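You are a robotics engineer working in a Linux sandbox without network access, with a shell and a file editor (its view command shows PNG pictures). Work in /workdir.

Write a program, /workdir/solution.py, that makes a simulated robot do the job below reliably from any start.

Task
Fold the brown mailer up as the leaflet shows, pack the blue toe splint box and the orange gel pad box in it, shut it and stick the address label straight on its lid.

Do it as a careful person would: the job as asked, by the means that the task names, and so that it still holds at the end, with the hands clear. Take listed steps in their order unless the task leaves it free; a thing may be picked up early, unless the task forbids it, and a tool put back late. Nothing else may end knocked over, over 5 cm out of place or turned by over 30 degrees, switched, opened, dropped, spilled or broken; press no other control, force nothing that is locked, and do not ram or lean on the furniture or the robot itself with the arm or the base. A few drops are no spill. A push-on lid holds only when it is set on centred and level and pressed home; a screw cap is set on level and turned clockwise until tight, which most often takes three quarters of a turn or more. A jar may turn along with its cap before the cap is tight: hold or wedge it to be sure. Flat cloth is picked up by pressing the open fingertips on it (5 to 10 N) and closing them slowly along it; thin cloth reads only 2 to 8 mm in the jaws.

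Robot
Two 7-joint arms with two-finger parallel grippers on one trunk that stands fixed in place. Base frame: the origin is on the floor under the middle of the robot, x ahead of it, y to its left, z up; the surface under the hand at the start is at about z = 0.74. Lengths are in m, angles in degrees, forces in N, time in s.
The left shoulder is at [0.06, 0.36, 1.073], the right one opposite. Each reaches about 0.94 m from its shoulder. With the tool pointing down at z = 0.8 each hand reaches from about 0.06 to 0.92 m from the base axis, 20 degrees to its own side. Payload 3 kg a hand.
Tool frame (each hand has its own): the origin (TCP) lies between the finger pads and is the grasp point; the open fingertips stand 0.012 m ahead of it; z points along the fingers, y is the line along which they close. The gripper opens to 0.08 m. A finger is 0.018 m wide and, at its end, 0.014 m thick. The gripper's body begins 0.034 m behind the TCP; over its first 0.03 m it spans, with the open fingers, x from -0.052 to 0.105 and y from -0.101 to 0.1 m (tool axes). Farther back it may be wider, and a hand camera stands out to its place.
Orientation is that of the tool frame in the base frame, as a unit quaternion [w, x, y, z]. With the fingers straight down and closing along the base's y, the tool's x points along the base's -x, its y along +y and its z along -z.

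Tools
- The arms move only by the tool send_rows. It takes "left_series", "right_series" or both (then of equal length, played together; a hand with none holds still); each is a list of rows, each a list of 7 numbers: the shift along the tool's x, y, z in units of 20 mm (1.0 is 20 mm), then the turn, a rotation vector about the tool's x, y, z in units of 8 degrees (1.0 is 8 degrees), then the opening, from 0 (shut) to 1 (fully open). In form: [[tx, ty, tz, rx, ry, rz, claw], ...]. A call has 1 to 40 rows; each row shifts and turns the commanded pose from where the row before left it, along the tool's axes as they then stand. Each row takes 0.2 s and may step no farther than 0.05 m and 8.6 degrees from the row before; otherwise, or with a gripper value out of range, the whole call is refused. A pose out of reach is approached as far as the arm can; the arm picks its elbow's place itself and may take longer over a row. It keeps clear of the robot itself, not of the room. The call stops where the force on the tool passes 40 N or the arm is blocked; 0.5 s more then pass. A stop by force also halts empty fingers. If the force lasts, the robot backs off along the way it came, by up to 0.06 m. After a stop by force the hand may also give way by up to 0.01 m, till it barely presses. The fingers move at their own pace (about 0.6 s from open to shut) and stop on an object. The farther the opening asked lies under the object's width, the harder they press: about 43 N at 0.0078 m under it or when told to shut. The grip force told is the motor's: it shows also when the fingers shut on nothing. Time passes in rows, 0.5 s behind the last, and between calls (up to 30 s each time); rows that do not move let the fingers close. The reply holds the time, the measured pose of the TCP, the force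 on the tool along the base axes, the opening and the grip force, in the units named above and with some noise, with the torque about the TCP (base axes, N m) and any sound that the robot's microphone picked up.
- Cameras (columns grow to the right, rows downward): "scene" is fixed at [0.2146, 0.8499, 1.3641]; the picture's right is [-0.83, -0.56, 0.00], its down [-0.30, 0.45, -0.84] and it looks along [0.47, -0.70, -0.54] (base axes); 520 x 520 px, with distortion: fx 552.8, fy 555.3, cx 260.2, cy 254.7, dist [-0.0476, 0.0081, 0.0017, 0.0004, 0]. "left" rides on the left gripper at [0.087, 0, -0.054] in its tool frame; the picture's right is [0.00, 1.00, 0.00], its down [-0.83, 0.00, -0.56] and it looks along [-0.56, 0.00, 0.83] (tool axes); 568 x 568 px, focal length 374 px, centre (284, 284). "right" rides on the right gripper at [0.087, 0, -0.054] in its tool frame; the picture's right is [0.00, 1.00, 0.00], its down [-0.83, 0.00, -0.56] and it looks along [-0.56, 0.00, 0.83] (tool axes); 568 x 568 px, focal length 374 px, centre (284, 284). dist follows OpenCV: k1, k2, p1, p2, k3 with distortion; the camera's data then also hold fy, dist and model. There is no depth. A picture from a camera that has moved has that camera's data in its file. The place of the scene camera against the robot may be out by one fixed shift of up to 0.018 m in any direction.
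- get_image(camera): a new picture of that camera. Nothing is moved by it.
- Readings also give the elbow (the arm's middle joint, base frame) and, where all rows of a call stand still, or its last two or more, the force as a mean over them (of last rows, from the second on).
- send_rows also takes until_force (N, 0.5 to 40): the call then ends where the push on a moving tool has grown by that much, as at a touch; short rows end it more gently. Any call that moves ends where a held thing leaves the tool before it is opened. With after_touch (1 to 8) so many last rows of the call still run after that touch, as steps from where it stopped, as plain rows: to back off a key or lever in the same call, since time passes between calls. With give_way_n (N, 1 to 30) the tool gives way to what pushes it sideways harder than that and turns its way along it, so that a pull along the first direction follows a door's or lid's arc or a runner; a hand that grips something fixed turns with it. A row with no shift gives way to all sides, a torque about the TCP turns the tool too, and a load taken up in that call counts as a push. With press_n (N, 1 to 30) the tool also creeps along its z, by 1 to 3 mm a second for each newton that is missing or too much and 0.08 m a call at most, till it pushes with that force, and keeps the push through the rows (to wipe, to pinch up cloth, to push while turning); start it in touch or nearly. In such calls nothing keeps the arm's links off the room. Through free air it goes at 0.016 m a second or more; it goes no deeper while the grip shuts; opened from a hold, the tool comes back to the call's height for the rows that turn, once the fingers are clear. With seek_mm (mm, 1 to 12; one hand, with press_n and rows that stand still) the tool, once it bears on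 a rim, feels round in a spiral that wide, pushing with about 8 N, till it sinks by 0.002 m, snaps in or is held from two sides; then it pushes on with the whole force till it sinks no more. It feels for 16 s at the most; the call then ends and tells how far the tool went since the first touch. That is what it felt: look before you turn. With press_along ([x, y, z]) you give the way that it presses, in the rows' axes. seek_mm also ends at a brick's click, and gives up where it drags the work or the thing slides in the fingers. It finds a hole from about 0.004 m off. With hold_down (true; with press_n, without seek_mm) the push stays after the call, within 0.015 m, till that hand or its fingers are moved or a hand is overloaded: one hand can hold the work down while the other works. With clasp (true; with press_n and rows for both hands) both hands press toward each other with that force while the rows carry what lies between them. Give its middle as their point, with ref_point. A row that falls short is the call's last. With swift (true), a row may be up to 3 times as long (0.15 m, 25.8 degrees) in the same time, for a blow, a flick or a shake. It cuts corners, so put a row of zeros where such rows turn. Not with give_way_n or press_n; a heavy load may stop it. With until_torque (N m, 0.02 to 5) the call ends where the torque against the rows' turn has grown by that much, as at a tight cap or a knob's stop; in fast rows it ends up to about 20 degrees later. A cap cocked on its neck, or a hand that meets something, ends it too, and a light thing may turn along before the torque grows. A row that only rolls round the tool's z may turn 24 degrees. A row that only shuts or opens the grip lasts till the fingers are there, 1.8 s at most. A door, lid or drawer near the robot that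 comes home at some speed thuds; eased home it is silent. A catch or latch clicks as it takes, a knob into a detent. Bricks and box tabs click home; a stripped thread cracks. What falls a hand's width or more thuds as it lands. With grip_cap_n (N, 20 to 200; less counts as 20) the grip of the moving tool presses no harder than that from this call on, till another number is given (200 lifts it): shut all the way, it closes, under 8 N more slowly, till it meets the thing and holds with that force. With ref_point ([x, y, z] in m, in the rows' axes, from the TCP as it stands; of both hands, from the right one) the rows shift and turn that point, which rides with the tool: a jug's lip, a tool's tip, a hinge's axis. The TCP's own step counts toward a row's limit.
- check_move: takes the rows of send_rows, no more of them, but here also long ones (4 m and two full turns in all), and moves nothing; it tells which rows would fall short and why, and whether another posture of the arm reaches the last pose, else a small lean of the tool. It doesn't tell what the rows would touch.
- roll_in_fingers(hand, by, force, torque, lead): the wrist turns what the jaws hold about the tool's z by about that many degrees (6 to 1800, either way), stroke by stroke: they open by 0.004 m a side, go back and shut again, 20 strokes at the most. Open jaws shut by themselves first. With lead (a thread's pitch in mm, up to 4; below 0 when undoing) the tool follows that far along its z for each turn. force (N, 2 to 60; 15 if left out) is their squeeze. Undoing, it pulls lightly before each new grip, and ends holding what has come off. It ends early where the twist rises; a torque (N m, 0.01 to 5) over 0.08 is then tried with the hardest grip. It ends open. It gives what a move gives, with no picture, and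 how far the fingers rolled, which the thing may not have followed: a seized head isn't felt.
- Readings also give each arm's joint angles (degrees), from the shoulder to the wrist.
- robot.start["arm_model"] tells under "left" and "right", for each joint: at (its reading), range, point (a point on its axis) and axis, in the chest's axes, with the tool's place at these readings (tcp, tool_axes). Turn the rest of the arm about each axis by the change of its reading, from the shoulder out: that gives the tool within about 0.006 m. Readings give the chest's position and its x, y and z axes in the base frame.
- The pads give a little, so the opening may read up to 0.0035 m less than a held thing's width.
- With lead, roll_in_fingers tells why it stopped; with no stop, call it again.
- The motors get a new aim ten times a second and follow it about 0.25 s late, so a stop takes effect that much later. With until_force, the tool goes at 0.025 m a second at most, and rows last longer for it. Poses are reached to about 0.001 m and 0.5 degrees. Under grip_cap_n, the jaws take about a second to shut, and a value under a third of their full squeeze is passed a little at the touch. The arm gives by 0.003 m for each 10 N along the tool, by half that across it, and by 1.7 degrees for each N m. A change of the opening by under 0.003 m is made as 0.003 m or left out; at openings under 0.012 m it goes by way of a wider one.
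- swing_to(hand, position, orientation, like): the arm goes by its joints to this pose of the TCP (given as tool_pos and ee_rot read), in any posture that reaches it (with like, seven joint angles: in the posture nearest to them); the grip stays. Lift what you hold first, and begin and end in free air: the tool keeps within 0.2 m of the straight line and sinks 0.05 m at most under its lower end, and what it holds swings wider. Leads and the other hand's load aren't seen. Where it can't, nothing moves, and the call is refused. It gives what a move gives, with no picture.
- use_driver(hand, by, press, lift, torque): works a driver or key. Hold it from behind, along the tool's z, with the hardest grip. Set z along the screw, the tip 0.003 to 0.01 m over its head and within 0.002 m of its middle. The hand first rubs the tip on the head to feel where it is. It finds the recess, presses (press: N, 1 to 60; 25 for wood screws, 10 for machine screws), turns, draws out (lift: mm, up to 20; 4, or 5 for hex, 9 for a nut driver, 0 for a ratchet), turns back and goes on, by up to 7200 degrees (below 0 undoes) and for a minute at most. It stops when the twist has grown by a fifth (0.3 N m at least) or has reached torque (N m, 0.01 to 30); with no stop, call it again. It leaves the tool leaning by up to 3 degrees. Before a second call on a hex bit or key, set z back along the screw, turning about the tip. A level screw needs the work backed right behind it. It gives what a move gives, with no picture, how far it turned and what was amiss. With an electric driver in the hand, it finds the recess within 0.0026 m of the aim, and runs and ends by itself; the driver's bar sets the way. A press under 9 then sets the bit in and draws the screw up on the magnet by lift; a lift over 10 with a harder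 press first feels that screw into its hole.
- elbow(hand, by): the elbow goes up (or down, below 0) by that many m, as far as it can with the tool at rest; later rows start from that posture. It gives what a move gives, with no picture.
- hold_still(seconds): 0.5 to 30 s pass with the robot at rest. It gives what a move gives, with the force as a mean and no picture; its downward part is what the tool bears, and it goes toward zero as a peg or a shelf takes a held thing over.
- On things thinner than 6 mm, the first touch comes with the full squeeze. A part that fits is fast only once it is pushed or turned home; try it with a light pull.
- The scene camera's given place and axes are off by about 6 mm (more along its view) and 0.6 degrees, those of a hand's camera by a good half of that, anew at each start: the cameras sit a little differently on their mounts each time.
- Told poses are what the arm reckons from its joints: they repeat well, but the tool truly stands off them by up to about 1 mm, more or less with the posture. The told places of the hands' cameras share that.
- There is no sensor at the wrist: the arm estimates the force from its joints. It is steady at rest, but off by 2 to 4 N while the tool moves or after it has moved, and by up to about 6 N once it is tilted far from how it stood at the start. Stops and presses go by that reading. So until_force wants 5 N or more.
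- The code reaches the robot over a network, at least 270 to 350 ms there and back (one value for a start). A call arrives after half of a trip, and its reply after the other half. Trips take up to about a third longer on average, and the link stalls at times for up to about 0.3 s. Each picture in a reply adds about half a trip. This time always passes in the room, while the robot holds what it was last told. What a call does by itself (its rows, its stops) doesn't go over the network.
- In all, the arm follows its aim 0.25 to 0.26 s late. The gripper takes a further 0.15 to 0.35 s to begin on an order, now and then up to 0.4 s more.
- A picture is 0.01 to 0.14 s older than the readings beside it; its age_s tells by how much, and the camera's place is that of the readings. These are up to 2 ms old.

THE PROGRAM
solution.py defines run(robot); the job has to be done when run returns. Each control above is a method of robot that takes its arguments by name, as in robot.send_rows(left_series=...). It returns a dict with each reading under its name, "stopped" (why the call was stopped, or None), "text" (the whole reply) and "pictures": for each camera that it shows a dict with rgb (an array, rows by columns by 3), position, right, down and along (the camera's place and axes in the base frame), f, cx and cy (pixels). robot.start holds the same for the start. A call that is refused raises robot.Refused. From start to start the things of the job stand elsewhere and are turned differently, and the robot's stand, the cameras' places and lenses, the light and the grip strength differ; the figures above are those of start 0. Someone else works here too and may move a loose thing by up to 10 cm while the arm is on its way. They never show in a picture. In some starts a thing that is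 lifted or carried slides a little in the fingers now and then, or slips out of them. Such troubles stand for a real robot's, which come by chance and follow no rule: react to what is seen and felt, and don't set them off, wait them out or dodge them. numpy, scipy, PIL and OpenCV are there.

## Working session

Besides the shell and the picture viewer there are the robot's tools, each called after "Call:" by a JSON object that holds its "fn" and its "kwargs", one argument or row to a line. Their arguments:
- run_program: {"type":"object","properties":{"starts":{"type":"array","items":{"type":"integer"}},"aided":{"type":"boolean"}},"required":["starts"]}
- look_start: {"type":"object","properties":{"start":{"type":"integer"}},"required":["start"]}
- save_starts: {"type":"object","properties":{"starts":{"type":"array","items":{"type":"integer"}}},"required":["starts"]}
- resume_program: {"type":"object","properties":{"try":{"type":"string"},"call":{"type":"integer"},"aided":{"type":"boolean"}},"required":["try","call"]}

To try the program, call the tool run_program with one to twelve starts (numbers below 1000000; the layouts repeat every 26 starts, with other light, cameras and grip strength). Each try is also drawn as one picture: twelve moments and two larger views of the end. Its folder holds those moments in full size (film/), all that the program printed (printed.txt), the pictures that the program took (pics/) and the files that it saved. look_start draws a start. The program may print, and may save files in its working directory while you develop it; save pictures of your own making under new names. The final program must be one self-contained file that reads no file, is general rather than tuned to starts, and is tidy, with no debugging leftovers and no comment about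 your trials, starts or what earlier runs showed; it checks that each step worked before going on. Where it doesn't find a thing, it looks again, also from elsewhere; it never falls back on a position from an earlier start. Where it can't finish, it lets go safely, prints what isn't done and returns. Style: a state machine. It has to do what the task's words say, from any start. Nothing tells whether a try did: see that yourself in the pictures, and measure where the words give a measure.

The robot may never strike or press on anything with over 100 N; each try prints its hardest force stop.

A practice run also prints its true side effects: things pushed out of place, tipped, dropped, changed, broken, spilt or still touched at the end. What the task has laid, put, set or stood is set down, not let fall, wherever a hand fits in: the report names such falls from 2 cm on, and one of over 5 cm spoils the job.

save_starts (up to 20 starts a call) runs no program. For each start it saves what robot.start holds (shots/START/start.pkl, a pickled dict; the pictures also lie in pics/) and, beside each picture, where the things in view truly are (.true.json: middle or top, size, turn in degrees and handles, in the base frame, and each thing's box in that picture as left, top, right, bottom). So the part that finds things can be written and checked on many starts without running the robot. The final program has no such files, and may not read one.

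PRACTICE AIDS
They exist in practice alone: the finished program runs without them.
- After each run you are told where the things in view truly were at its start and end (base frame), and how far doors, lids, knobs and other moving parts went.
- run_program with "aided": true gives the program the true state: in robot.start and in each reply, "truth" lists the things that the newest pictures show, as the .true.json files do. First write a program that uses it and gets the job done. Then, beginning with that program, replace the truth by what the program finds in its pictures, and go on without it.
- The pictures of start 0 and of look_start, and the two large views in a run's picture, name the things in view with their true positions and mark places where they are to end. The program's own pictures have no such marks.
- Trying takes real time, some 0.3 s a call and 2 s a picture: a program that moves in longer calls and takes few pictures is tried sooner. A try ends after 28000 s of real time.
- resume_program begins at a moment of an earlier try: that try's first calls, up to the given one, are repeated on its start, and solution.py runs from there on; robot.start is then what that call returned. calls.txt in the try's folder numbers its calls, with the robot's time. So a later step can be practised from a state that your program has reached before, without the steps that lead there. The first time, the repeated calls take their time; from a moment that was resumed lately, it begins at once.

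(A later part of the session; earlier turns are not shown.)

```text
truly, parts that move: brown mailer right lid wing turns from 90 (shut) to 0 (open) degrees: 0 at the start, 0 to 149.1 on the way, 89 at the end; brown mailer right back ear turns from 90 (shut) to 0 (open) degrees: 0 at the start, -73.7 to 133.1 on the way, 89.5 at the end; brown mailer left inner wall turns from 90 (shut) to 0 (open) degrees: 0 at the start, 0 to 109 on the way, 91.2 at the end; brown mailer lid turns from 90 (shut) to 0 (open) degrees: -0 at the start, -113.6 to 91.3 on the way, 91.3 at the end; brown mailer back wall turns from 90 (shut) to 0 (open) degrees: -0 at the start, -0 to 159.5 on the way, 91.1 at the end; brown mailer left wall top turns from 90 (shut) to 0 (open) degrees: 0 at the start, 0 to 98.9 on the way, 88.1 at the end; brown mailer left front ear turns from 90 (shut) to 0 (open) degrees: -0 at the start, -0 to 148.2 on the way, 89.5 at the end; brown mailer tuck flap turns from 90 (shut) to 0 (open) degrees: -0 at the start, -0 to 160.8 on the way, 88.3 at the end
The mailer is packed, shut and labelled.

start 4: the program ran to its end; ended at 1162 s after 527 calls; force stops 1, the hardest at 45 N; side effects: none; picture: runs/083_start4/film.png
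truly, at the start (base frame, m): brown mailer middle [0.572, -0.092, 0.741], turned -81.0 degrees; blue toe splint box middle [0.551, 0.206, 0.749], turned -96.0 degrees; brown mailer inside top [0.576, -0.091, 0.743], turned -81.0 degrees; orange gel pad box middle [0.777, 0.248, 0.748], turned 157.0 degrees; address label middle [0.65, -0.421, 0.815], turned -107.0 degrees; brown mailer right front ear middle [0.506, -0.218, 0.741], turned to -0.0 degrees (shut 90.0, open 0.0); brown mailer left inner wall middle [0.543, 0.097, 0.741], turned to 0.0 degrees (shut 90.0, open 0.0); brown mailer right outer wall middle [0.592, -0.214, 0.741], turned to -0.0 degrees (shut 90.0, open 0.0); brown mailer right wall top middle [0.597, -0.248, 0.741], turned to 0.0 degrees (shut 90.0, open 0.0); brown mailer right inner wall middle [0.602, -0.281, 0.741], turned to 0.0 degrees (shut 90.0, open 0.0); brown mailer left wall top middle [0.548, 0.064, 0.741], turned to 0.0 degrees (shut 90.0, open 0.0); brown mailer front wall middle [0.487, -0.105, 0.741], turned to 0.0 degrees (shut 90.0, open 0.0); brown mailer left outer wall middle [0.553, 0.031, 0.741], turned to -0.0 degrees (shut 90.0, open 0.0); brown mailer left front ear middle [0.47, 0.009, 0.741], turned to -0.0 degrees (shut 90.0, open 0.0); brown mailer right back ear middle [0.675, -0.192, 0.741], turned to 0.0 degrees (shut 90.0, open 0.0); brown mailer left back ear middle [0.639, 0.035, 0.741], turned to 0.0 degrees (shut 90.0, open 0.0)
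truly, at the end (base frame, m): brown mailer middle [0.575, 0.095, 0.741], turned 0.0 degrees; address label middle [0.572, 0.093, 0.802], turned 4.0 degrees; brown mailer front wall middle [0.575, 0.038, 0.772], turned to 89.2 degrees (shut 90.0, open 0.0); brown mailer tuck flap middle [0.575, 0.041, 0.771], turned to 88.3 degrees (shut 90.0, open 0.0); brown mailer lid middle [0.575, 0.095, 0.8], turned to 91.3 degrees (shut 90.0, open 0.0); brown mailer left wall top middle [0.485, 0.095, 0.803], turned to 88.5 degrees (shut 90.0, open 0.0); brown mailer right wall top middle [0.665, 0.095, 0.803], turned to 80.1 degrees (shut 90.0, open 0.0); brown mailer left lid wing middle [0.492, 0.095, 0.778], turned to 89.0 degrees (shut 90.0, open 0.0); brown mailer right lid wing middle [0.657, 0.096, 0.778], turned to 89.0 degrees (shut 90.0, open 0.0); brown mailer right inner wall middle [0.661, 0.095, 0.774], turned to 99.1 degrees (shut 90.0, open 0.0); brown mailer left inner wall middle [0.488, 0.095, 0.773], turned to 90.9 degrees (shut 90.0, open 0.0); brown mailer left outer wall middle [0.481, 0.095, 0.772], turned to 89.5 degrees (shut 90.0, open 0.0); brown mailer right outer wall middle [0.668, 0.095, 0.772], turned to 89.6 degrees (shut 90.0, open 0.0); brown mailer back wall middle [0.575, 0.151, 0.772], turned to 91.2 degrees (shut 90.0, open 0.0)
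truly, parts that move: brown mailer right front ear turns from 90 (shut) to 0 (open) degrees: -0 at the start, -0 to 147.2 on the way, 89.5 at the end; brown mailer left inner wall turns from 90 (shut) to 0 (open) degrees: 0 at the start, 0 to 108 on the way, 90.9 at the end; brown mailer right outer wall turns from 90 (shut) to 0 (open) degrees: -0 at the start, -0 to 90.4 on the way, 89.6 at the end; brown mailer right wall top turns from 90 (shut) to 0 (open) degrees: 0 at the start, 0 to 83.6 on the way, 80.1 at the end; brown mailer right inner wall turns from 90 (shut) to 0 (open) degrees: 0 at the start, 0 to 120.7 on the way, 99.1 at the end; brown mailer left wall top turns from 90 (shut) to 0 (open) degrees: 0 at the start, 0 to 98.9 on the way, 88.5 at the end; brown mailer front wall turns from 90 (shut) to 0 (open) degrees: 0 at the start, 0 to 131.9 on the way, 89.2 at the end; brown mailer left outer wall turns from 90 (shut) to 0 (open) degrees: -0 at the start, -0.3 to 90.4 on the way, 89.5 at the end
Could not move the two boxes out of the way: the orange box slipped out of the fingers.
Could not pack the gel pad box: the orange box slipped out of the fingers.
The mailer is packed, shut and labelled.

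start 5: the program ran to its end; ended at 1127 s after 510 calls; force stops 0; side effects: none; picture: runs/083_start5/film.png
truly, at the start (base frame, m): brown mailer middle [0.534, 0.105, 0.741], turned -126.0 degrees; blue toe splint box middle [0.542, 0.38, 0.749], turned -178.0 degrees; brown mailer inside top [0.537, 0.103, 0.743], turned -126.0 degrees; orange gel pad box middle [0.688, 0.383, 0.748], turned -164.0 degrees; address label middle [0.567, -0.317, 0.815], turned -54.0 degrees; brown mailer right back ear middle [0.536, -0.038, 0.741], turned to 0.0 degrees (shut 90.0, open 0.0); brown mailer right lid wing middle [0.613, -0.081, 0.741], turned to 0.0 degrees (shut 90.0, open 0.0); label feeder middle [0.602, -0.292, 0.777], turned -54.0 degrees; brown mailer right inner wall middle [0.422, -0.05, 0.741], turned to 0.0 degrees (shut 90.0, open 0.0); brown mailer right wall top middle [0.442, -0.023, 0.741], turned to 0.0 degrees (shut 90.0, open 0.0); brown mailer right outer wall middle [0.461, 0.005, 0.741], turned to -0.0 degrees (shut 90.0, open 0.0); brown mailer lid middle [0.674, 0.004, 0.741], turned to -0.0 degrees (shut 90.0, open 0.0); brown mailer back wall middle [0.605, 0.054, 0.741], turned to -0.0 degrees (shut 90.0, open 0.0); brown mailer left front ear middle [0.532, 0.248, 0.741], turned to -0.0 degrees (shut 90.0, open 0.0); brown mailer tuck flap middle [0.74, -0.044, 0.741], turned to -0.0 degrees (shut 90.0, open 0.0); brown mailer right front ear middle [0.397, 0.062, 0.741], turned to -0.0 degrees (shut 90.0, open 0.0)
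truly, at the end (base frame, m): brown mailer middle [0.524, 0.096, 0.741], turned 0.0 degrees; address label middle [0.524, 0.099, 0.802], turned 0.0 degrees; brown mailer front wall middle [0.524, 0.04, 0.772], turned to 89.3 degrees (shut 90.0, open 0.0); brown mailer tuck flap middle [0.524, 0.043, 0.771], turned to 88.3 degrees (shut 90.0, open 0.0); brown mailer lid middle [0.524, 0.097, 0.8], turned to 91.3 degrees (shut 90.0, open 0.0); brown mailer right wall top middle [0.614, 0.096, 0.803], turned to 80.9 degrees (shut 90.0, open 0.0); brown mailer left wall top middle [0.434, 0.097, 0.803], turned to 88.2 degrees (shut 90.0, open 0.0); brown mailer right lid wing middle [0.606, 0.097, 0.778], turned to 89.0 degrees (shut 90.0, open 0.0); brown mailer left lid wing middle [0.442, 0.097, 0.778], turned to 89.0 degrees (shut 90.0, open 0.0); brown mailer right inner wall middle [0.61, 0.096, 0.774], turned to 98.3 degrees (shut 90.0, open 0.0); brown mailer left inner wall middle [0.438, 0.097, 0.773], turned to 91.1 degrees (shut 90.0, open 0.0); brown mailer right outer wall middle [0.618, 0.096, 0.772], turned to 89.6 degrees (shut 90.0, open 0.0); brown mailer left outer wall middle [0.431, 0.097, 0.772], turned to 89.5 degrees (shut 90.0, open 0.0); brown mailer back wall middle [0.524, 0.152, 0.772], turned to 91.1 degrees (shut 90.0, open 0.0); label feeder middle [0.602, -0.292, 0.777], turned -54.0 degrees
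truly, parts that move: brown mailer right back ear turns from 90 (shut) to 0 (open) degrees: 0 at the start, -72 to 134.6 on the way, 89.5 at the end; brown mailer right lid wing turns from 90 (shut) to 0 (open) degrees: 0 at the start, 0 to 149.4 on the way, 89 at the end; brown mailer right inner wall turns from 90 (shut) to 0 (open) degrees: 0 at the start, 0 to 118.7 on the way, 98.3 at the end; brown mailer right wall top turns from 90 (shut) to 0 (open) degrees: 0 at the start, -0.1 to 84.1 on the way, 80.9 at the end; brown mailer right outer wall turns from 90 (shut) to 0 (open) degrees: -0 at the start, -0 to 90.4 on the way, 89.6 at the end; brown mailer lid turns from 90 (shut) to 0 (open) degrees: -0 at the start, -113.6 to 91.4 on the way, 91.3 at the end; brown mailer back wall turns from 90 (shut) to 0 (open) degrees: -0 at the start, -0.1 to 159.1 on the way, 91.1 at the end; brown mailer left front ear turns from 90 (shut) to 0 (open) degrees: -0 at the start, -0 to 150.9 on the way, 89.5 at the end
Could not move the two boxes out of the way: the orange box has moved.
Could not pack the gel pad box: the orange box slipped out of the fingers.
The mailer is packed, shut and labelled.

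start 6: the program ran to its end; ended at 986 s after 438 calls; force stops 0; side effects: none; picture: runs/083_start6/film.png
truly, at the start (base frame, m): brown mailer middle [0.719, 0.047, 0.741], turned 95.0 degrees; blue toe splint box middle [0.546, 0.271, 0.749], turned -33.0 degrees; brown mailer inside top [0.715, 0.046, 0.743], turned 95.0 degrees; orange gel pad box middle [0.773, 0.339, 0.748], turned 51.0 degrees; address label middle [0.73, -0.329, 0.815], turned -58.0 degrees; brown mailer left lid wing middle [0.555, -0.072, 0.741], turned to 0.0 degrees (shut 90.0, open 0.0); brown mailer left back ear middle [0.643, -0.075, 0.741], turned to 0.0 degrees (shut 90.0, open 0.0); brown mailer left inner wall middle [0.735, -0.144, 0.741], turned to 0.0 degrees (shut 90.0, open 0.0); brown mailer left wall top middle [0.732, -0.111, 0.741], turned to 0.0 degrees (shut 90.0, open 0.0); brown mailer left outer wall middle [0.729, -0.077, 0.741], turned to -0.0 degrees (shut 90.0, open 0.0); brown mailer lid middle [0.547, 0.032, 0.741], turned to -0.0 degrees (shut 90.0, open 0.0); label feeder middle [0.766, -0.306, 0.777], turned -58.0 degrees; brown mailer tuck flap middle [0.466, 0.025, 0.741], turned to -0.0 degrees (shut 90.0, open 0.0); brown mailer right lid wing middle [0.538, 0.136, 0.741], turned to 0.0 degrees (shut 90.0, open 0.0); brown mailer back wall middle [0.632, 0.039, 0.741], turned to -0.0 degrees (shut 90.0, open 0.0); brown mailer right back ear middle [0.624, 0.154, 0.741], turned to 0.0 degrees (shut 90.0, open 0.0)
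truly, at the end (base frame, m): brown mailer middle [0.527, 0.094, 0.741], turned 0.0 degrees; address label middle [0.527, 0.096, 0.802], turned 0.0 degrees; brown mailer front wall middle [0.527, 0.037, 0.772], turned to 89.3 degrees (shut 90.0, open 0.0); brown mailer tuck flap middle [0.527, 0.04, 0.771], turned to 88.2 degrees (shut 90.0, open 0.0); brown mailer lid middle [0.527, 0.094, 0.8], turned to 91.3 degrees (shut 90.0, open 0.0); brown mailer right wall top middle [0.617, 0.094, 0.803], turned to 78.5 degrees (shut 90.0, open 0.0); brown mailer left wall top middle [0.437, 0.094, 0.803], turned to 88.2 degrees (shut 90.0, open 0.0); brown mailer right lid wing middle [0.609, 0.094, 0.778], turned to 89.0 degrees (shut 90.0, open 0.0); brown mailer left lid wing middle [0.445, 0.095, 0.778], turned to 89.0 degrees (shut 90.0, open 0.0); brown mailer right inner wall middle [0.613, 0.094, 0.774], turned to 100.7 degrees (shut 90.0, open 0.0); brown mailer left inner wall middle [0.441, 0.094, 0.773], turned to 91.1 degrees (shut 90.0, open 0.0); brown mailer right outer wall middle [0.62, 0.094, 0.772], turned to 89.7 degrees (shut 90.0, open 0.0); brown mailer left outer wall middle [0.433, 0.094, 0.772], turned to 89.5 degrees (shut 90.0, open 0.0); brown mailer back wall middle [0.527, 0.15, 0.772], turned to 91.1 degrees (shut 90.0, open 0.0); label feeder middle [0.766, -0.306, 0.777], turned -58.0 degrees
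truly, parts that move: brown mailer left lid wing turns from 90 (shut) to 0 (open) degrees: 0 at the start, 0 to 148.9 on the way, 89 at the end; brown mailer left back ear turns from 90 (shut) to 0 (open) degrees: 0 at the start, -72.6 to 131.8 on the way, 89.5 at the end; brown mailer left inner wall turns from 90 (shut) to 0 (open) degrees: 0 at the start, 0 to 106.3 on the way, 91.1 at the end; brown mailer left wall top turns from 90 (shut) to 0 (open) degrees: 0 at the start, 0 to 98.4 on the way, 88.2 at the end; brown mailer left outer wall turns from 90 (shut) to 0 (open) degrees: -0 at the start, -0.4 to 90.4 on the way, 89.5 at the end; brown mailer lid turns from 90 (shut) to 0 (open) degrees: -0 at the start, -114 to 91.4 on the way, 91.3 at the end; brown mailer tuck flap turns from 90 (shut) to 0 (open) degrees: -0 at the start, -0 to 161.2 on the way, 88.2 at the end; brown mailer right lid wing turns from 90 (shut) to 0 (open) degrees: 0 at the start, 0 to 148 on the way, 89 at the end
The mailer is packed, shut and labelled.

start 7: the program ran to its end; ended at 1102 s after 487 calls; force stops 0; side effects: none; picture: runs/083_start7/film.png
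truly, at the start (base frame, m): brown mailer middle [0.639, 0.002, 0.741], turned -8.0 degrees; blue toe splint box middle [0.618, 0.373, 0.749], turned 10.0 degrees; brown mailer inside top [0.639, 0.006, 0.743], turned -8.0 degrees; orange gel pad box middle [0.491, 0.326, 0.748], turned 107.0 degrees; address label middle [0.516, -0.268, 0.815], turned -118.0 degrees; brown mailer front wall middle [0.627, -0.083, 0.741], turned to 0.0 degrees (shut 90.0, open 0.0); brown mailer right front ear middle [0.741, -0.099, 0.741], turned to -0.0 degrees (shut 90.0, open 0.0); label feeder middle [0.555, -0.288, 0.777], turned -118.0 degrees; brown mailer left front ear middle [0.513, -0.066, 0.741], turned to -0.0 degrees (shut 90.0, open 0.0); brown mailer right outer wall middle [0.762, -0.015, 0.741], turned to -0.0 degrees (shut 90.0, open 0.0); brown mailer left lid wing middle [0.56, 0.189, 0.741], turned to 0.0 degrees (shut 90.0, open 0.0); brown mailer left outer wall middle [0.516, 0.02, 0.741], turned to -0.0 degrees (shut 90.0, open 0.0); brown mailer right wall top middle [0.795, -0.02, 0.741], turned to 0.0 degrees (shut 90.0, open 0.0); brown mailer tuck flap middle [0.675, 0.254, 0.741], turned to -0.0 degrees (shut 90.0, open 0.0); brown mailer lid middle [0.663, 0.173, 0.741], turned to -0.0 degrees (shut 90.0, open 0.0); brown mailer back wall middle [0.651, 0.089, 0.741], turned to -0.0 degrees (shut 90.0, open 0.0)
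truly, at the end (base frame, m): brown mailer middle [0.526, 0.108, 0.741], turned 0.0 degrees; address label middle [0.527, 0.109, 0.802], turned -2.0 degrees; brown mailer front wall middle [0.526, 0.051, 0.772], turned to 89.2 degrees (shut 90.0, open 0.0); brown mailer tuck flap middle [0.526, 0.054, 0.771], turned to 88.3 degrees (shut 90.0, open 0.0); brown mailer lid middle [0.526, 0.109, 0.8], turned to 91.3 degrees (shut 90.0, open 0.0); brown mailer left wall top middle [0.436, 0.108, 0.803], turned to 88.2 degrees (shut 90.0, open 0.0); brown mailer right wall top middle [0.616, 0.109, 0.803], turned to 85.9 degrees (shut 90.0, open 0.0); brown mailer left lid wing middle [0.444, 0.109, 0.778], turned to 89.0 degrees (shut 90.0, open 0.0); brown mailer right lid wing middle [0.609, 0.109, 0.778], turned to 89.0 degrees (shut 90.0, open 0.0); brown mailer left inner wall middle [0.44, 0.108, 0.773], turned to 91.1 degrees (shut 90.0, open 0.0); brown mailer right inner wall middle [0.613, 0.109, 0.773], turned to 93.4 degrees (shut 90.0, open 0.0); brown mailer left outer wall middle [0.433, 0.108, 0.772], turned to 89.5 degrees (shut 90.0, open 0.0); brown mailer right outer wall middle [0.62, 0.109, 0.772], turned to 89.6 degrees (shut 90.0, open 0.0); brown mailer back wall middle [0.526, 0.164, 0.772], turned to 91.1 degrees (shut 90.0, open 0.0); label feeder middle [0.555, -0.288, 0.777], turned -118.0 degrees
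truly, parts that move: brown mailer front wall turns from 90 (shut) to 0 (open) degrees: 0 at the start, 0 to 133.2 on the way, 89.2 at the end; brown mailer right front ear turns from 90 (shut) to 0 (open) degrees: -0 at the start, -0 to 149 on the way, 89.5 at the end; brown mailer left front ear turns from 90 (shut) to 0 (open) degrees: -0 at the start, -0 to 148.6 on the way, 89.5 at the end; brown mailer right outer wall turns from 90 (shut) to 0 (open) degrees: -0 at the start, -0 to 90.4 on the way, 89.6 at the end; brown mailer left lid wing turns from 90 (shut) to 0 (open) degrees: 0 at the start, 0 to 148.9 on the way, 89 at the end; brown mailer left outer wall turns from 90 (shut) to 0 (open) degrees: -0 at the start, -0.4 to 90.4 on the way, 89.5 at the end; brown mailer right wall top turns from 90 (shut) to 0 (open) degrees: 0 at the start, -0.1 to 88.7 on the way, 85.9 at the end; brown mailer tuck flap turns from 90 (shut) to 0 (open) degrees: -0 at the start, -0 to 163.2 on the way, 88.3 at the end
Could not pack the gel pad box: the orange box has moved.
The mailer is packed, shut and labelled.

start 8: the program ran to its end; ended at 1028 s after 466 calls; force stops 0; side effects: none; picture: runs/083_start8/film.png
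truly, at the start (base frame, m): brown mailer middle [0.62, 0.112, 0.741], turned -167.0 degrees; blue toe splint box middle [0.563, 0.429, 0.749], turned 107.0 degrees; brown mailer inside top [0.621, 0.108, 0.743], turned -167.0 degrees; orange gel pad box middle [0.801, 0.289, 0.748], turned 56.0 degrees; address label middle [0.601, -0.273, 0.815], turned -103.0 degrees; label feeder middle [0.643, -0.282, 0.777], turned -103.0 degrees; brown mailer right lid wing middle [0.556, -0.08, 0.741], turned to 0.0 degrees (shut 90.0, open 0.0); brown mailer tuck flap middle [0.676, -0.136, 0.741], turned to -0.0 degrees (shut 90.0, open 0.0); brown mailer right front ear middle [0.489, 0.17, 0.741], turned to -0.0 degrees (shut 90.0, open 0.0); brown mailer front wall middle [0.601, 0.197, 0.741], turned to 0.0 degrees (shut 90.0, open 0.0); brown mailer lid middle [0.658, -0.056, 0.741], turned to -0.0 degrees (shut 90.0, open 0.0); brown mailer right back ear middle [0.527, 0.003, 0.741], turned to 0.0 degrees (shut 90.0, open 0.0); brown mailer back wall middle [0.639, 0.027, 0.741], turned to -0.0 degrees (shut 90.0, open 0.0); brown mailer left lid wing middle [0.76, -0.034, 0.741], turned to 0.0 degrees (shut 90.0, open 0.0); brown mailer left front ear middle [0.713, 0.221, 0.741], turned to -0.0 degrees (shut 90.0, open 0.0); brown mailer right outer wall middle [0.499, 0.085, 0.741], turned to -0.0 degrees (shut 90.0, open 0.0)
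truly, at the end (base frame, m): brown mailer middle [0.575, 0.093, 0.741], turned 0.0 degrees; address label middle [0.577, 0.092, 0.802], turned -3.0 degrees; brown mailer front wall middle [0.575, 0.036, 0.772], turned to 89.2 degrees (shut 90.0, open 0.0); brown mailer tuck flap middle [0.575, 0.039, 0.771], turned to 88.3 degrees (shut 90.0, open 0.0); brown mailer lid middle [0.575, 0.094, 0.8], turned to 91.2 degrees (shut 90.0, open 0.0); brown mailer left wall top middle [0.485, 0.093, 0.803], turned to 88.6 degrees (shut 90.0, open 0.0); brown mailer right wall top middle [0.666, 0.093, 0.803], turned to 83.6 degrees (shut 90.0, open 0.0); brown mailer left lid wing middle [0.493, 0.094, 0.778], turned to 89.0 degrees (shut 90.0, open 0.0); brown mailer right lid wing middle [0.658, 0.094, 0.778], turned to 89.0 degrees (shut 90.0, open 0.0); brown mailer left inner wall middle [0.489, 0.093, 0.773], turned to 90.7 degrees (shut 90.0, open 0.0); brown mailer right inner wall middle [0.662, 0.093, 0.773], turned to 95.7 degrees (shut 90.0, open 0.0); brown mailer left outer wall middle [0.482, 0.093, 0.772], turned to 89.5 degrees (shut 90.0, open 0.0); brown mailer right outer wall middle [0.669, 0.093, 0.772], turned to 89.6 degrees (shut 90.0, open 0.0); label feeder middle [0.643, -0.282, 0.777], turned -103.0 degrees; brown mailer back wall middle [0.575, 0.149, 0.772], turned to 91.2 degrees (shut 90.0, open 0.0)
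truly, parts that move: brown mailer right lid wing turns from 90 (shut) to 0 (open) degrees: 0 at the start, 0 to 148.1 on the way, 89 at the end; brown mailer tuck flap turns from 90 (shut) to 0 (open) degrees: -0 at the start, -0 to 160.5 on the way, 88.3 at the end; brown mailer right front ear turns from 90 (shut) to 0 (open) degrees: -0 at the start, -0 to 147.4 on the way, 89.5 at the end; brown mailer front wall turns from 90 (shut) to 0 (open) degrees: 0 at the start, 0 to 131.9 on the way, 89.2 at the end; brown mailer lid turns from 90 (shut) to 0 (open) degrees: -0 at the start, -113.8 to 91.3 on the way, 91.2 at the end; brown mailer right back ear turns from 90 (shut) to 0 (open) degrees: 0 at the start, -71.8 to 142.8 on the way, 89.5 at the end; brown mailer back wall turns from 90 (shut) to 0 (open) degrees: -0 at the start, -0.1 to 159 on the way, 91.2 at the end; brown mailer left lid wing turns from 90 (shut) to 0 (open) degrees: 0 at the start, 0 to 148.5 on the way, 89 at the end
Could not pack the gel pad box: the orange box slipped out of the fingers.
The mailer is packed, shut and labelled.

start 9: the program ran to its end; ended at 1006 s after 433 calls; force stops 0; side effects: none; picture: runs/083_start9/film.png
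truly, at the start (base frame, m): brown mailer middle [0.536, 0.162, 0.741], turned -81.0 degrees; blue toe splint box middle [0.604, 0.457, 0.749], turned 46.0 degrees; brown mailer inside top [0.54, 0.163, 0.743], turned -81.0 degrees; orange gel pad box middle [0.804, 0.395, 0.748], turned 15.0 degrees; address label middle [0.719, -0.194, 0.815], turned -58.0 degrees; brown mailer left inner wall middle [0.507, 0.351, 0.741], turned to 0.0 degrees (shut 90.0, open 0.0); brown mailer left wall top middle [0.512, 0.318, 0.741], turned to 0.0 degrees (shut 90.0, open 0.0); brown mailer left outer wall middle [0.517, 0.285, 0.741], turned to -0.0 degrees (shut 90.0, open 0.0); brown mailer left back ear middle [0.603, 0.289, 0.741], turned to 0.0 degrees (shut 90.0, open 0.0); brown mailer left front ear middle [0.434, 0.263, 0.741], turned to -0.0 degrees (shut 90.0, open 0.0); brown mailer right inner wall middle [0.565, -0.027, 0.741], turned to 0.0 degrees (shut 90.0, open 0.0); brown mailer right wall top middle [0.56, 0.006, 0.741], turned to 0.0 degrees (shut 90.0, open 0.0); brown mailer right outer wall middle [0.555, 0.04, 0.741], turned to -0.0 degrees (shut 90.0, open 0.0); brown mailer right back ear middle [0.638, 0.062, 0.741], turned to 0.0 degrees (shut 90.0, open 0.0); brown mailer left lid wing middle [0.691, 0.292, 0.741], turned to 0.0 degrees (shut 90.0, open 0.0); label feeder middle [0.755, -0.172, 0.777], turned -58.0 degrees
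truly, at the end (base frame, m): address label middle [0.529, 0.103, 0.802], turned 0.0 degrees; brown mailer front wall middle [0.529, 0.045, 0.772], turned to 89.4 degrees (shut 90.0, open 0.0); brown mailer tuck flap middle [0.529, 0.048, 0.771], turned to 88.2 degrees (shut 90.0, open 0.0); brown mailer lid middle [0.529, 0.102, 0.8], turned to 91.4 degrees (shut 90.0, open 0.0); brown mailer right wall top middle [0.619, 0.101, 0.803], turned to 78.3 degrees (shut 90.0, open 0.0); brown mailer left wall top middle [0.438, 0.102, 0.803], turned to 88.4 degrees (shut 90.0, open 0.0); brown mailer right lid wing middle [0.611, 0.102, 0.778], turned to 89.0 degrees (shut 90.0, open 0.0); brown mailer left lid wing middle [0.446, 0.102, 0.778], turned to 89.0 degrees (shut 90.0, open 0.0); brown mailer right inner wall middle [0.615, 0.101, 0.774], turned to 100.9 degrees (shut 90.0, open 0.0); brown mailer left inner wall middle [0.442, 0.102, 0.773], turned to 90.9 degrees (shut 90.0, open 0.0); brown mailer right outer wall middle [0.622, 0.101, 0.772], turned to 89.7 degrees (shut 90.0, open 0.0); brown mailer left outer wall middle [0.435, 0.102, 0.772], turned to 89.5 degrees (shut 90.0, open 0.0); brown mailer back wall middle [0.529, 0.157, 0.772], turned to 91.0 degrees (shut 90.0, open 0.0); label feeder middle [0.755, -0.172, 0.777], turned -58.0 degrees
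truly, parts that move: brown mailer left inner wall turns from 90 (shut) to 0 (open) degrees: 0 at the start, 0 to 105.5 on the way, 90.9 at the end; brown mailer left wall top turns from 90 (shut) to 0 (open) degrees: 0 at the start, 0 to 99.1 on the way, 88.4 at the end; brown mailer left outer wall turns from 90 (shut) to 0 (open) degrees: -0 at the start, -0.3 to 90.4 on the way, 89.5 at the end; brown mailer left back ear turns from 90 (shut) to 0 (open) degrees: 0 at the start, -73.8 to 143.9 on the way, 89.5 at the end; brown mailer left front ear turns from 90 (shut) to 0 (open) degrees: -0 at the start, -0 to 149.7 on the way, 89.5 at the end; brown mailer right inner wall turns from 90 (shut) to 0 (open) degrees: 0 at the start, 0 to 119.4 on the way, 100.9 at the end; brown mailer right wall top turns from 90 (shut) to 0 (open) degrees: 0 at the start, 0 to 81.7 on the way, 78.3 at the end; brown mailer right outer wall turns from 90 (shut) to 0 (open) degrees: -0 at the start, -0 to 90.4 on the way, 89.7 at the end
The mailer is packed, shut and labelled.

start 10: the program ran to its end; ended at 999 s after 450 calls; force stops 0; side effects: none; picture: runs/083_start10/film.png
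truly, at the start (base frame, m): brown mailer middle [0.539, 0.107, 0.741], turned -85.0 degrees; blue toe splint box middle [0.55, 0.437, 0.749], turned 19.0 degrees; brown mailer inside top [0.543, 0.107, 0.743], turned -85.0 degrees; orange gel pad box middle [0.754, 0.361, 0.748], turned -117.0 degrees; address label middle [0.662, -0.206, 0.815], turned -68.0 degrees; brown mailer right front ear middle [0.464, -0.015, 0.741], turned to -0.0 degrees (shut 90.0, open 0.0); brown mailer front wall middle [0.452, 0.099, 0.741], turned to -0.0 degrees (shut 90.0, open 0.0); brown mailer right outer wall middle [0.55, -0.017, 0.741], turned to -0.0 degrees (shut 90.0, open 0.0); brown mailer right wall top middle [0.553, -0.05, 0.741], turned to 0.0 degrees (shut 90.0, open 0.0); brown mailer right inner wall middle [0.556, -0.083, 0.741], turned to 0.0 degrees (shut 90.0, open 0.0); brown mailer left inner wall middle [0.521, 0.297, 0.741], turned to 0.0 degrees (shut 90.0, open 0.0); brown mailer left wall top middle [0.524, 0.264, 0.741], turned to 0.0 degrees (shut 90.0, open 0.0); brown mailer left outer wall middle [0.527, 0.23, 0.741], turned to -0.0 degrees (shut 90.0, open 0.0); brown mailer left back ear middle [0.614, 0.229, 0.741], turned to 0.0 degrees (shut 90.0, open 0.0); brown mailer right back ear middle [0.634, 0.0, 0.741], turned to 0.0 degrees (shut 90.0, open 0.0); brown mailer left front ear middle [0.443, 0.214, 0.741], turned to -0.0 degrees (shut 90.0, open 0.0)
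truly, at the end (base frame, m): address label middle [0.571, 0.133, 0.802], turned 4.0 degrees; brown mailer front wall middle [0.574, 0.076, 0.772], turned to 89.3 degrees (shut 90.0, open 0.0); brown mailer tuck flap middle [0.574, 0.079, 0.771], turned to 88.3 degrees (shut 90.0, open 0.0); brown mailer lid middle [0.573, 0.133, 0.8], turned to 91.3 degrees (shut 90.0, open 0.0); brown mailer left wall top middle [0.482, 0.131, 0.803], turned to 88.2 degrees (shut 90.0, open 0.0); brown mailer right wall top middle [0.663, 0.134, 0.803], turned to 78.2 degrees (shut 90.0, open 0.0); brown mailer left lid wing middle [0.49, 0.132, 0.778], turned to 89.0 degrees (shut 90.0, open 0.0); brown mailer right lid wing middle [0.655, 0.135, 0.778], turned to 89.0 degrees (shut 90.0, open 0.0); brown mailer left inner wall middle [0.486, 0.131, 0.773], turned to 91.1 degrees (shut 90.0, open 0.0); brown mailer right inner wall middle [0.659, 0.134, 0.774], turned to 101.0 degrees (shut 90.0, open 0.0); brown mailer left outer wall middle [0.479, 0.131, 0.772], turned to 89.5 degrees (shut 90.0, open 0.0); label feeder middle [0.702, -0.19, 0.777], turned -68.0 degrees; brown mailer right outer wall middle [0.666, 0.134, 0.772], turned to 89.7 degrees (shut 90.0, open 0.0); brown mailer back wall middle [0.572, 0.189, 0.772], turned to 91.1 degrees (shut 90.0, open 0.0)
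truly, parts that move: brown mailer right front ear turns from 90 (shut) to 0 (open) degrees: -0 at the start, -0 to 148.4 on the way, 89.5 at the end; brown mailer front wall turns from 90 (shut) to 0 (open) degrees: -0 at the start, -0 to 130.6 on the way, 89.3 at the end; brown mailer right outer wall turns from 90 (shut) to 0 (open) degrees: -0 at the start, -0 to 90.4 on the way, 89.7 at the end; brown mailer right wall top turns from 90 (shut) to 0 (open) degrees: 0 at the start, 0 to 81.1 on the way, 78.2 at the end; brown mailer right inner wall turns from 90 (shut) to 0 (open) degrees: 0 at the start, 0 to 119.6 on the way, 101 at the end; brown mailer left inner wall turns from 90 (shut) to 0 (open) degrees: 0 at the start, 0 to 108.1 on the way, 91.1 at the end; brown mailer left wall top turns from 90 (shut) to 0 (open) degrees: 0 at the start, 0 to 99.1 on the way, 88.2 at the end; brown mailer left outer wall turns from 90 (shut) to 0 (open) degrees: -0 at the start, -0.3 to 90.4 on the way, 89.5 at the end
The mailer is packed, shut and labelled.

start 11: the program ran to its end; ended at 958 s after 425 calls; force stops 0; side effects: none; picture: runs/083_start11/film.png
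truly, at the start (base frame, m): brown mailer middle [0.574, 0.065, 0.741], turned 86.0 degrees; blue toe splint box middle [0.658, 0.56, 0.749], turned 75.0 degrees; brown mailer inside top [0.57, 0.065, 0.743], turned 86.0 degrees; orange gel pad box middle [0.675, 0.332, 0.748], turned -163.0 degrees; address label middle [0.742, -0.239, 0.815], turned -105.0 degrees; brown mailer left lid wing middle [0.394, -0.028, 0.741], turned to 0.0 degrees (shut 90.0, open 0.0); brown mailer left back ear middle [0.481, -0.044, 0.741], turned to 0.0 degrees (shut 90.0, open 0.0); brown mailer lid middle [0.401, 0.076, 0.741], turned to -0.0 degrees (shut 90.0, open 0.0); brown mailer right inner wall middle [0.585, 0.256, 0.741], turned to 0.0 degrees (shut 90.0, open 0.0); brown mailer back wall middle [0.487, 0.071, 0.741], turned to -0.0 degrees (shut 90.0, open 0.0); brown mailer tuck flap middle [0.32, 0.081, 0.741], turned to -0.0 degrees (shut 90.0, open 0.0); brown mailer left outer wall middle [0.566, -0.059, 0.741], turned to -0.0 degrees (shut 90.0, open 0.0); brown mailer left wall top middle [0.564, -0.092, 0.741], turned to 0.0 degrees (shut 90.0, open 0.0); brown mailer right wall top middle [0.583, 0.223, 0.741], turned to 0.0 degrees (shut 90.0, open 0.0); brown mailer left inner wall middle [0.562, -0.126, 0.741], turned to 0.0 degrees (shut 90.0, open 0.0); brown mailer right back ear middle [0.495, 0.185, 0.741], turned to 0.0 degrees (shut 90.0, open 0.0)
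truly, at the end (base frame, m): brown mailer middle [0.528, 0.098, 0.741], turned 0.0 degrees; address label middle [0.53, 0.097, 0.802], turned -3.0 degrees; brown mailer front wall middle [0.528, 0.041, 0.772], turned to 89.4 degrees (shut 90.0, open 0.0); brown mailer tuck flap middle [0.528, 0.044, 0.771], turned to 88.2 degrees (shut 90.0, open 0.0); brown mailer lid middle [0.528, 0.098, 0.8], turned to 91.4 degrees (shut 90.0, open 0.0); brown mailer right wall top middle [0.619, 0.097, 0.803], turned to 79.3 degrees (shut 90.0, open 0.0); brown mailer left wall top middle [0.438, 0.098, 0.803], turned to 88.3 degrees (shut 90.0, open 0.0); brown mailer right lid wing middle [0.611, 0.098, 0.778], turned to 89.0 degrees (shut 90.0, open 0.0); brown mailer left lid wing middle [0.446, 0.099, 0.778], turned to 89.0 degrees (shut 90.0, open 0.0); brown mailer right inner wall middle [0.615, 0.097, 0.774], turned to 99.9 degrees (shut 90.0, open 0.0); brown mailer left inner wall middle [0.442, 0.098, 0.773], turned to 91.0 degrees (shut 90.0, open 0.0); brown mailer right outer wall middle [0.622, 0.097, 0.772], turned to 89.6 degrees (shut 90.0, open 0.0); brown mailer left outer wall middle [0.435, 0.098, 0.772], turned to 89.5 degrees (shut 90.0, open 0.0); brown mailer back wall middle [0.529, 0.153, 0.772], turned to 91.0 degrees (shut 90.0, open 0.0); label feeder middle [0.784, -0.25, 0.777], turned -105.0 degrees
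truly, parts that move: brown mailer left lid wing turns from 90 (shut) to 0 (open) degrees: 0 at the start, 0 to 149.7 on the way, 89 at the end; brown mailer left back ear turns from 90 (shut) to 0 (open) degrees: 0 at the start, -73.4 to 133.6 on the way, 89.5 at the end; brown mailer lid turns from 90 (shut) to 0 (open) degrees: -0 at the start, -113.9 to 91.5 on the way, 91.4 at the end; brown mailer right inner wall turns from 90 (shut) to 0 (open) degrees: 0 at the start, 0 to 120.8 on the way, 99.9 at the end; brown mailer back wall turns from 90 (shut) to 0 (open) degrees: -0 at the start, -0 to 159.4 on the way, 91 at the end; brown mailer tuck flap turns from 90 (shut) to 0 (open) degrees: -0 at the start, -0 to 162.1 on the way, 88.2 at the end; brown mailer left outer wall turns from 90 (shut) to 0 (open) degrees: -0 at the start, -0.3 to 90.4 on the way, 89.5 at the end; brown mailer left wall top turns from 90 (shut) to 0 (open) degrees: 0 at the start, 0 to 99.1 on the way, 88.3 at the end
The mailer is packed, shut and labelled.

start 12: the program ran to its end; ended at 1063 s after 482 calls; force stops 0; side effects: none; picture: runs/083_start12/film.png
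truly, at the start (base frame, m): brown mailer middle [0.62, 0.03, 0.741], turned -56.0 degrees; blue toe splint box middle [0.496, 0.373, 0.749], turned 87.0 degrees; brown mailer inside top [0.624, 0.032, 0.743], turned -56.0 degrees; orange gel pad box middle [0.709, 0.339, 0.748], turned 144.0 degrees; address label middle [0.692, -0.341, 0.815], turned -65.0 degrees; brown mailer left inner wall middle [0.514, 0.189, 0.741], turned to 0.0 degrees (shut 90.0, open 0.0); brown mailer left wall top middle [0.532, 0.161, 0.741], turned to 0.0 degrees (shut 90.0, open 0.0); brown mailer right front ear middle [0.613, -0.113, 0.741], turned to -0.0 degrees (shut 90.0, open 0.0); brown mailer left outer wall middle [0.551, 0.133, 0.741], turned to -0.0 degrees (shut 90.0, open 0.0); brown mailer left back ear middle [0.627, 0.173, 0.741], turned to 0.0 degrees (shut 90.0, open 0.0); brown mailer right wall top middle [0.708, -0.101, 0.741], turned to 0.0 degrees (shut 90.0, open 0.0); brown mailer right outer wall middle [0.689, -0.073, 0.741], turned to -0.0 degrees (shut 90.0, open 0.0); brown mailer right inner wall middle [0.727, -0.129, 0.741], turned to 0.0 degrees (shut 90.0, open 0.0); brown mailer left front ear middle [0.485, 0.078, 0.741], turned to -0.0 degrees (shut 90.0, open 0.0); label feeder middle [0.731, -0.323, 0.777], turned -65.0 degrees; brown mailer front wall middle [0.548, -0.018, 0.741], turned to 0.0 degrees (shut 90.0, open 0.0)
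truly, at the end (base frame, m): brown mailer middle [0.528, 0.099, 0.741], turned 0.0 degrees; address label middle [0.528, 0.101, 0.802], turned 0.0 degrees; brown mailer front wall middle [0.528, 0.042, 0.772], turned to 89.3 degrees (shut 90.0, open 0.0); brown mailer tuck flap middle [0.528, 0.045, 0.771], turned to 88.3 degrees (shut 90.0, open 0.0); brown mailer lid middle [0.528, 0.099, 0.8], turned to 91.3 degrees (shut 90.0, open 0.0); brown mailer right wall top middle [0.618, 0.098, 0.803], turned to 79.1 degrees (shut 90.0, open 0.0); brown mailer left wall top middle [0.438, 0.099, 0.803], turned to 88.8 degrees (shut 90.0, open 0.0); brown mailer right lid wing middle [0.61, 0.099, 0.778], turned to 89.0 degrees (shut 90.0, open 0.0); brown mailer left lid wing middle [0.446, 0.1, 0.778], turned to 89.0 degrees (shut 90.0, open 0.0); brown mailer right inner wall middle [0.614, 0.099, 0.774], turned to 100.1 degrees (shut 90.0, open 0.0); brown mailer left inner wall middle [0.442, 0.099, 0.773], turned to 90.5 degrees (shut 90.0, open 0.0); brown mailer right outer wall middle [0.622, 0.098, 0.772], turned to 89.6 degrees (shut 90.0, open 0.0); brown mailer left outer wall middle [0.435, 0.099, 0.772], turned to 89.5 degrees (shut 90.0, open 0.0); brown mailer back wall middle [0.528, 0.155, 0.772], turned to 91.1 degrees (shut 90.0, open 0.0); label feeder middle [0.731, -0.323, 0.777], turned -65.0 degrees
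truly, parts that move: brown mailer left inner wall turns from 90 (shut) to 0 (open) degrees: 0 at the start, 0 to 103.6 on the way, 90.5 at the end; brown mailer left wall top turns from 90 (shut) to 0 (open) degrees: 0 at the start, 0 to 98.6 on the way, 88.8 at the end; brown mailer right front ear turns from 90 (shut) to 0 (open) degrees: -0 at the start, -0 to 147.9 on the way, 89.5 at the end; brown mailer left outer wall turns from 90 (shut) to 0 (open) degrees: -0 at the start, -0.4 to 90.4 on the way, 89.5 at the end; brown mailer left back ear turns from 90 (shut) to 0 (open) degrees: 0 at the start, -74.7 to 142.4 on the way, 89.5 at the end; brown mailer right wall top turns from 90 (shut) to 0 (open) degrees: 0 at the start, 0 to 82.3 on the way, 79.1 at the end; brown mailer right outer wall turns from 90 (shut) to 0 (open) degrees: -0 at the start, -0 to 90.4 on the way, 89.6 at the end; brown mailer right inner wall turns from 90 (shut) to 0 (open) degrees: 0 at the start, 0 to 116.4 on the way, 100.1 at the end
Could not pack the toe splint box: the blue box slipped out of the fingers.
Could not pack the gel pad box: the orange box slipped out of the fingers.
The mailer is packed, shut and labelled.
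```

```bash
cd /workdir; for k in 0 1 2 4 5 6 7 8 9 10 11 12; do echo "--- $k"; grep -E "TEXT|PRINT|END|over_lid|label" runs/083_start$k/log.txt | cut -c1-150; done
```

```text
--- 0
  604 TEXT heard: click, click
  676 TEXT heard: click, click
  886 label r63 q0.74 0.0s e(2.1 -2.6 -0.2)
  912 _over_lid l64 q0.82 0.0s dev(-2.6 -0.3 0.1) droop -28 e(0.4 4.7 3.8)
  928 TEXT stopped in row 4 (left hand): the force on the tool passed its limit at 40 N (the readings are from after the stop); the commanded pose is 
928 PRINT Could not lay the label on the lid: a hand was stopped: stopped in row 4 (left hand): the force on the tool passed its limit at 40 N (th.
  953 _over_lid l67,r68 q0.84 0.0s dev(1.7 1.5 -2.0) droop 0 e(0.7 1.1 0.6)
  1000 _over_lid l69,r70 q0.84 0.0s dev(1.7 1.5 -2.0) droop 0 e(0.7 1.3 0.7)
1000 PRINT The mailer is packed, shut and labelled.
END t1000.3 real 2554 front=89 back=91 lid=91 tuck=88 Rfear=90 Rbear=90 Rwing=89 Router=90 Rtop=77 Rinner=102 Lfear=90 Lbear=90 Lwing=89 Louter=90 Lto
--- 1
  52 TEXT stopped in row 22 (left hand): the force on the tool passed its limit at 40 N (the readings are from after the stop); the commanded pose is 
52 PRINT Could not crease the wings of the lid: a hand was stopped: stopped in row 22 (left hand): the force on the tool passed its limit at 40 N (t.
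  604 TEXT heard: click, click
  675 TEXT heard: click, click
  876 label r65 q0.73 0.0s e(-0.5 0.6 -0.1)
  901 _over_lid l66 q0.90 0.0s dev(0.9 5.3 -1.6) droop -39 e(-0.9 8.7 3.6)
  969 _over_lid l67,r68 q0.94 0.0s dev(1.2 -1.8 -1.4) droop -0 e(-0.8 -0.3 -0.2)
969 PRINT The mailer is packed, shut and labelled.
END t969.0 real 2452 front=89 back=91 lid=91 tuck=88 Rfear=90 Rbear=90 Rwing=89 Router=90 Rtop=80 Rinner=100 Lfear=90 Lbear=90 Lwing=89 Louter=90 Ltop
--- 2
  652 TEXT heard: click, click
  725 TEXT heard: click, click
  938 label r66 q0.76 0.0s e(2.1 -1.0 -0.4)
  962 _over_lid l67 q0.82 0.0s dev(2.0 2.6 -0.8) droop -42 e(1.9 8.0 -7.0)
  1032 _over_lid l68,r69 q0.95 0.0s dev(-2.7 -1.6 2.8) droop 0 e(1.0 -0.3 -0.3)
1032 PRINT The mailer is packed, shut and labelled.
END t1031.5 real 2666 front=89 back=91 lid=91 tuck=88 Rfear=90 Rbear=90 Rwing=89 Router=90 Rtop=77 Rinner=102 Lfear=90 Lbear=90 Lwing=89 Louter=90 Lto
--- 4
  36 TEXT stopped in row 7 (left hand): the held thing left the tool; the commanded pose is now the measured one
37 PRINT Could not move the two boxes out of the way: the orange box slipped out of the fingers.
  94 TEXT stopped in row 4 (left hand): the force on the tool changed by as much as was asked; the commanded pose now lies on the row's line, as far a
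  685 TEXT stopped (right hand): the force on the tool passed its limit at 45 N (the readings are from after the stop); the commanded pose is now the 
  745 TEXT stopped in row 1 (right hand): the held thing left the tool; the commanded pose is now the measured one
  750 TEXT heard: click, click
  822 TEXT heard: click, click
  917 TEXT stopped in row 1 (left hand): the held thing left the tool; the commanded pose is now the measured one
922 PRINT Could not pack the gel pad box: the orange box slipped out of the fingers.
  1066 label r77 q0.90 0.0s e(-0.1 -0.5 0.3)
  1091 _over_lid l78 q0.84 0.0s dev(1.4 5.1 1.8) droop -42 e(0.2 8.4 -5.8)
  1160 _over_lid l79,r80 q0.84 0.0s dev(-3.1 -1.1 3.3) droop 0 e(-0.1 1.2 -0.5)
1160 PRINT The mailer is packed, shut and labelled.
END t1160.5 real 2942 front=89 back=91 lid=91 tuck=88 Rfear=90 Rbear=90 Rwing=89 Router=90 Rtop=80 Rinner=99 Lfear=90 Lbear=90 Lwing=89 Louter=90 Ltop
--- 5
28 PRINT Could not move the two boxes out of the way: the orange box has moved.
  663 TEXT heard: click, click
  735 TEXT heard: click, click
  836 TEXT stopped in row 1 (left hand): the held thing left the tool; the commanded pose is now the measured one
839 PRINT Could not pack the gel pad box: the orange box slipped out of the fingers.
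  1030 label r87 q0.93 0.0s e(-0.8 0.4 -0.7)
  1054 _over_lid l88 q0.79 0.0s dev(2.7 -1.3 -0.4) droop -28 e(-0.3 3.8 -0.7)
  1126 _over_lid l89,r90 q0.92 0.0s dev(-0.7 2.3 0.5) droop 0 e(-0.6 -0.5 0.2)
1126 PRINT The mailer is packed, shut and labelled.
END t1125.6 real 2762 front=89 back=91 lid=91 tuck=88 Rfear=90 Rbear=90 Rwing=89 Router=90 Rtop=81 Rinner=98 Lfear=90 Lbear=90 Lwing=89 Louter=90 Ltop
--- 6
  615 TEXT heard: click, click
  686 TEXT heard: click, click
  893 label r65 q0.93 0.0s e(-2.1 1.9 -0.2)
  917 _over_lid l66 q0.79 0.0s dev(5.0 0.6 -0.2) droop -32 e(0.3 4.2 -0.6)
  984 _over_lid l67,r68 q0.84 0.0s dev(-0.1 2.2 -0.3) droop -0 e(-0.3 -0.3 -0.7)
984 PRINT The mailer is packed, shut and labelled.
END t984.5 real 2425 front=89 back=91 lid=91 tuck=88 Rfear=90 Rbear=90 Rwing=89 Router=90 Rtop=78 Rinner=101 Lfear=90 Lbear=90 Lwing=89 Louter=90 Ltop
--- 7
  64 TEXT stopped in row 4 (left hand): the force on the tool changed by as much as was asked; the commanded pose now lies on the row's line, as far a
  651 TEXT heard: click, click
  769 TEXT heard: click, click
860 PRINT Could not pack the gel pad box: the orange box has moved.
  1006 label r74 q0.73 0.0s e(1.3 -1.5 0.6)
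  1031 _over_lid l75 q0.82 0.0s dev(-0.5 0.6 2.0) droop -33 e(-0.1 5.6 4.2)
  1101 _over_lid l76,r77 q0.95 0.0s dev(1.0 1.3 -1.9) droop 0 e(-0.1 0.3 0.3)
1101 PRINT The mailer is packed, shut and labelled.
END t1100.9 real 2702 front=89 back=91 lid=91 tuck=88 Rfear=90 Rbear=90 Rwing=89 Router=90 Rtop=86 Rinner=93 Lfear=90 Lbear=90 Lwing=89 Louter=90 Ltop
--- 8
  621 TEXT heard: click, click
  691 TEXT heard: click, click
  788 TEXT stopped in row 14 (left hand): the held thing left the tool; the commanded pose is now the measured one
790 PRINT Could not pack the gel pad box: the orange box slipped out of the fingers.
  934 label r72 q0.73 0.0s e(0.1 1.0 -0.1)
  958 _over_lid l73 q0.83 0.0s dev(-0.5 2.6 2.7) droop -38 e(-0.5 7.1 4.9)
  1027 _over_lid l74,r75 q0.95 0.0s dev(1.8 -0.8 -3.3) droop 0 e(-0.0 0.8 -0.1)
1027 PRINT The mailer is packed, shut and labelled.
END t1027.2 real 2589 front=89 back=91 lid=91 tuck=88 Rfear=90 Rbear=90 Rwing=89 Router=90 Rtop=84 Rinner=96 Lfear=90 Lbear=90 Lwing=89 Louter=90 Ltop
--- 9
  620 TEXT heard: click, click
  692 TEXT heard: click, click
  910 label r63 q0.70 0.0s e(0.7 -1.6 -0.4)
  934 _over_lid l64 q0.77 0.0s dev(0.3 -1.1 -0.3) droop -34 e(1.2 4.6 -0.5)
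  1004 _over_lid l65,r66 q0.95 0.0s dev(0.1 1.9 0.5) droop 0 e(0.9 0.2 0.2)
1004 PRINT The mailer is packed, shut and labelled.
END t1004.4 real 2490 front=89 back=91 lid=91 tuck=88 Rfear=90 Rbear=90 Rwing=89 Router=90 Rtop=78 Rinner=101 Lfear=90 Lbear=90 Lwing=89 Louter=90 Lto
--- 10
  629 TEXT heard: click, click
  700 TEXT heard: click, click
  908 label r66 q0.94 0.0s e(-1.2 -0.4 0.4)
  932 _over_lid l67 q0.83 0.0s dev(1.6 1.7 -1.1) droop -32 e(0.8 5.9 -4.2)
  998 _over_lid l68,r69 q0.92 0.0s dev(-1.7 0.8 3.2) droop 0 e(-0.1 0.0 0.0)
998 PRINT The mailer is packed, shut and labelled.
END t997.8 real 2488 front=89 back=91 lid=91 tuck=88 Rfear=90 Rbear=90 Rwing=89 Router=90 Rtop=78 Rinner=101 Lfear=90 Lbear=90 Lwing=89 Louter=90 Ltop
--- 11
  585 TEXT heard: click, click
  657 TEXT heard: click, click
  758 TEXT stopped in row 4 (left hand): the force on the tool changed by as much as was asked; the commanded pose now lies on the row's line, as far 
  864 label r63 q0.86 0.0s e(0.5 -1.0 0.2)
  889 _over_lid l64 q0.92 0.0s dev(-3.6 1.0 2.6) droop -35 e(-0.0 6.1 4.4)
  956 _over_lid l65,r66 q0.84 0.0s dev(1.6 -0.0 -3.1) droop -0 e(0.5 -0.3 -0.3)
956 PRINT The mailer is packed, shut and labelled.
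END t956.5 real 2349 front=89 back=91 lid=91 tuck=88 Rfear=90 Rbear=90 Rwing=89 Router=90 Rtop=79 Rinner=100 Lfear=90 Lbear=90 Lwing=89 Louter=90 Ltop
--- 12
  630 TEXT heard: click, click
  701 TEXT heard: click, click
  765 TEXT stopped in row 12 (left hand): the held thing left the tool; the commanded pose is now the measured one
768 PRINT Could not pack the toe splint box: the blue box slipped out of the fingers.
  825 TEXT stopped in row 2 (left hand): the held thing left the tool; the commanded pose is now the measured one
826 PRINT Could not pack the gel pad box: the orange box slipped out of the fingers.
  969 label r77 q0.83 0.0s e(-0.1 0.2 -0.6)
  993 _over_lid l78 q0.79 0.0s dev(0.4 -1.8 -0.1) droop -32 e(0.7 3.4 -0.7)
  1061 _over_lid l79,r80 q0.84 0.0s dev(-0.4 2.4 0.6) droop -0 e(0.2 -0.2 0.1)
1061 PRINT The mailer is packed, shut and labelled.
END t1061.3 real 2583 front=89 back=91 lid=91 tuck=88 Rfear=90 Rbear=90 Rwing=89 Router=90 Rtop=79 Rinner=100 Lfear=90 Lbear=90 Lwing=89 Louter=90 Lto
```

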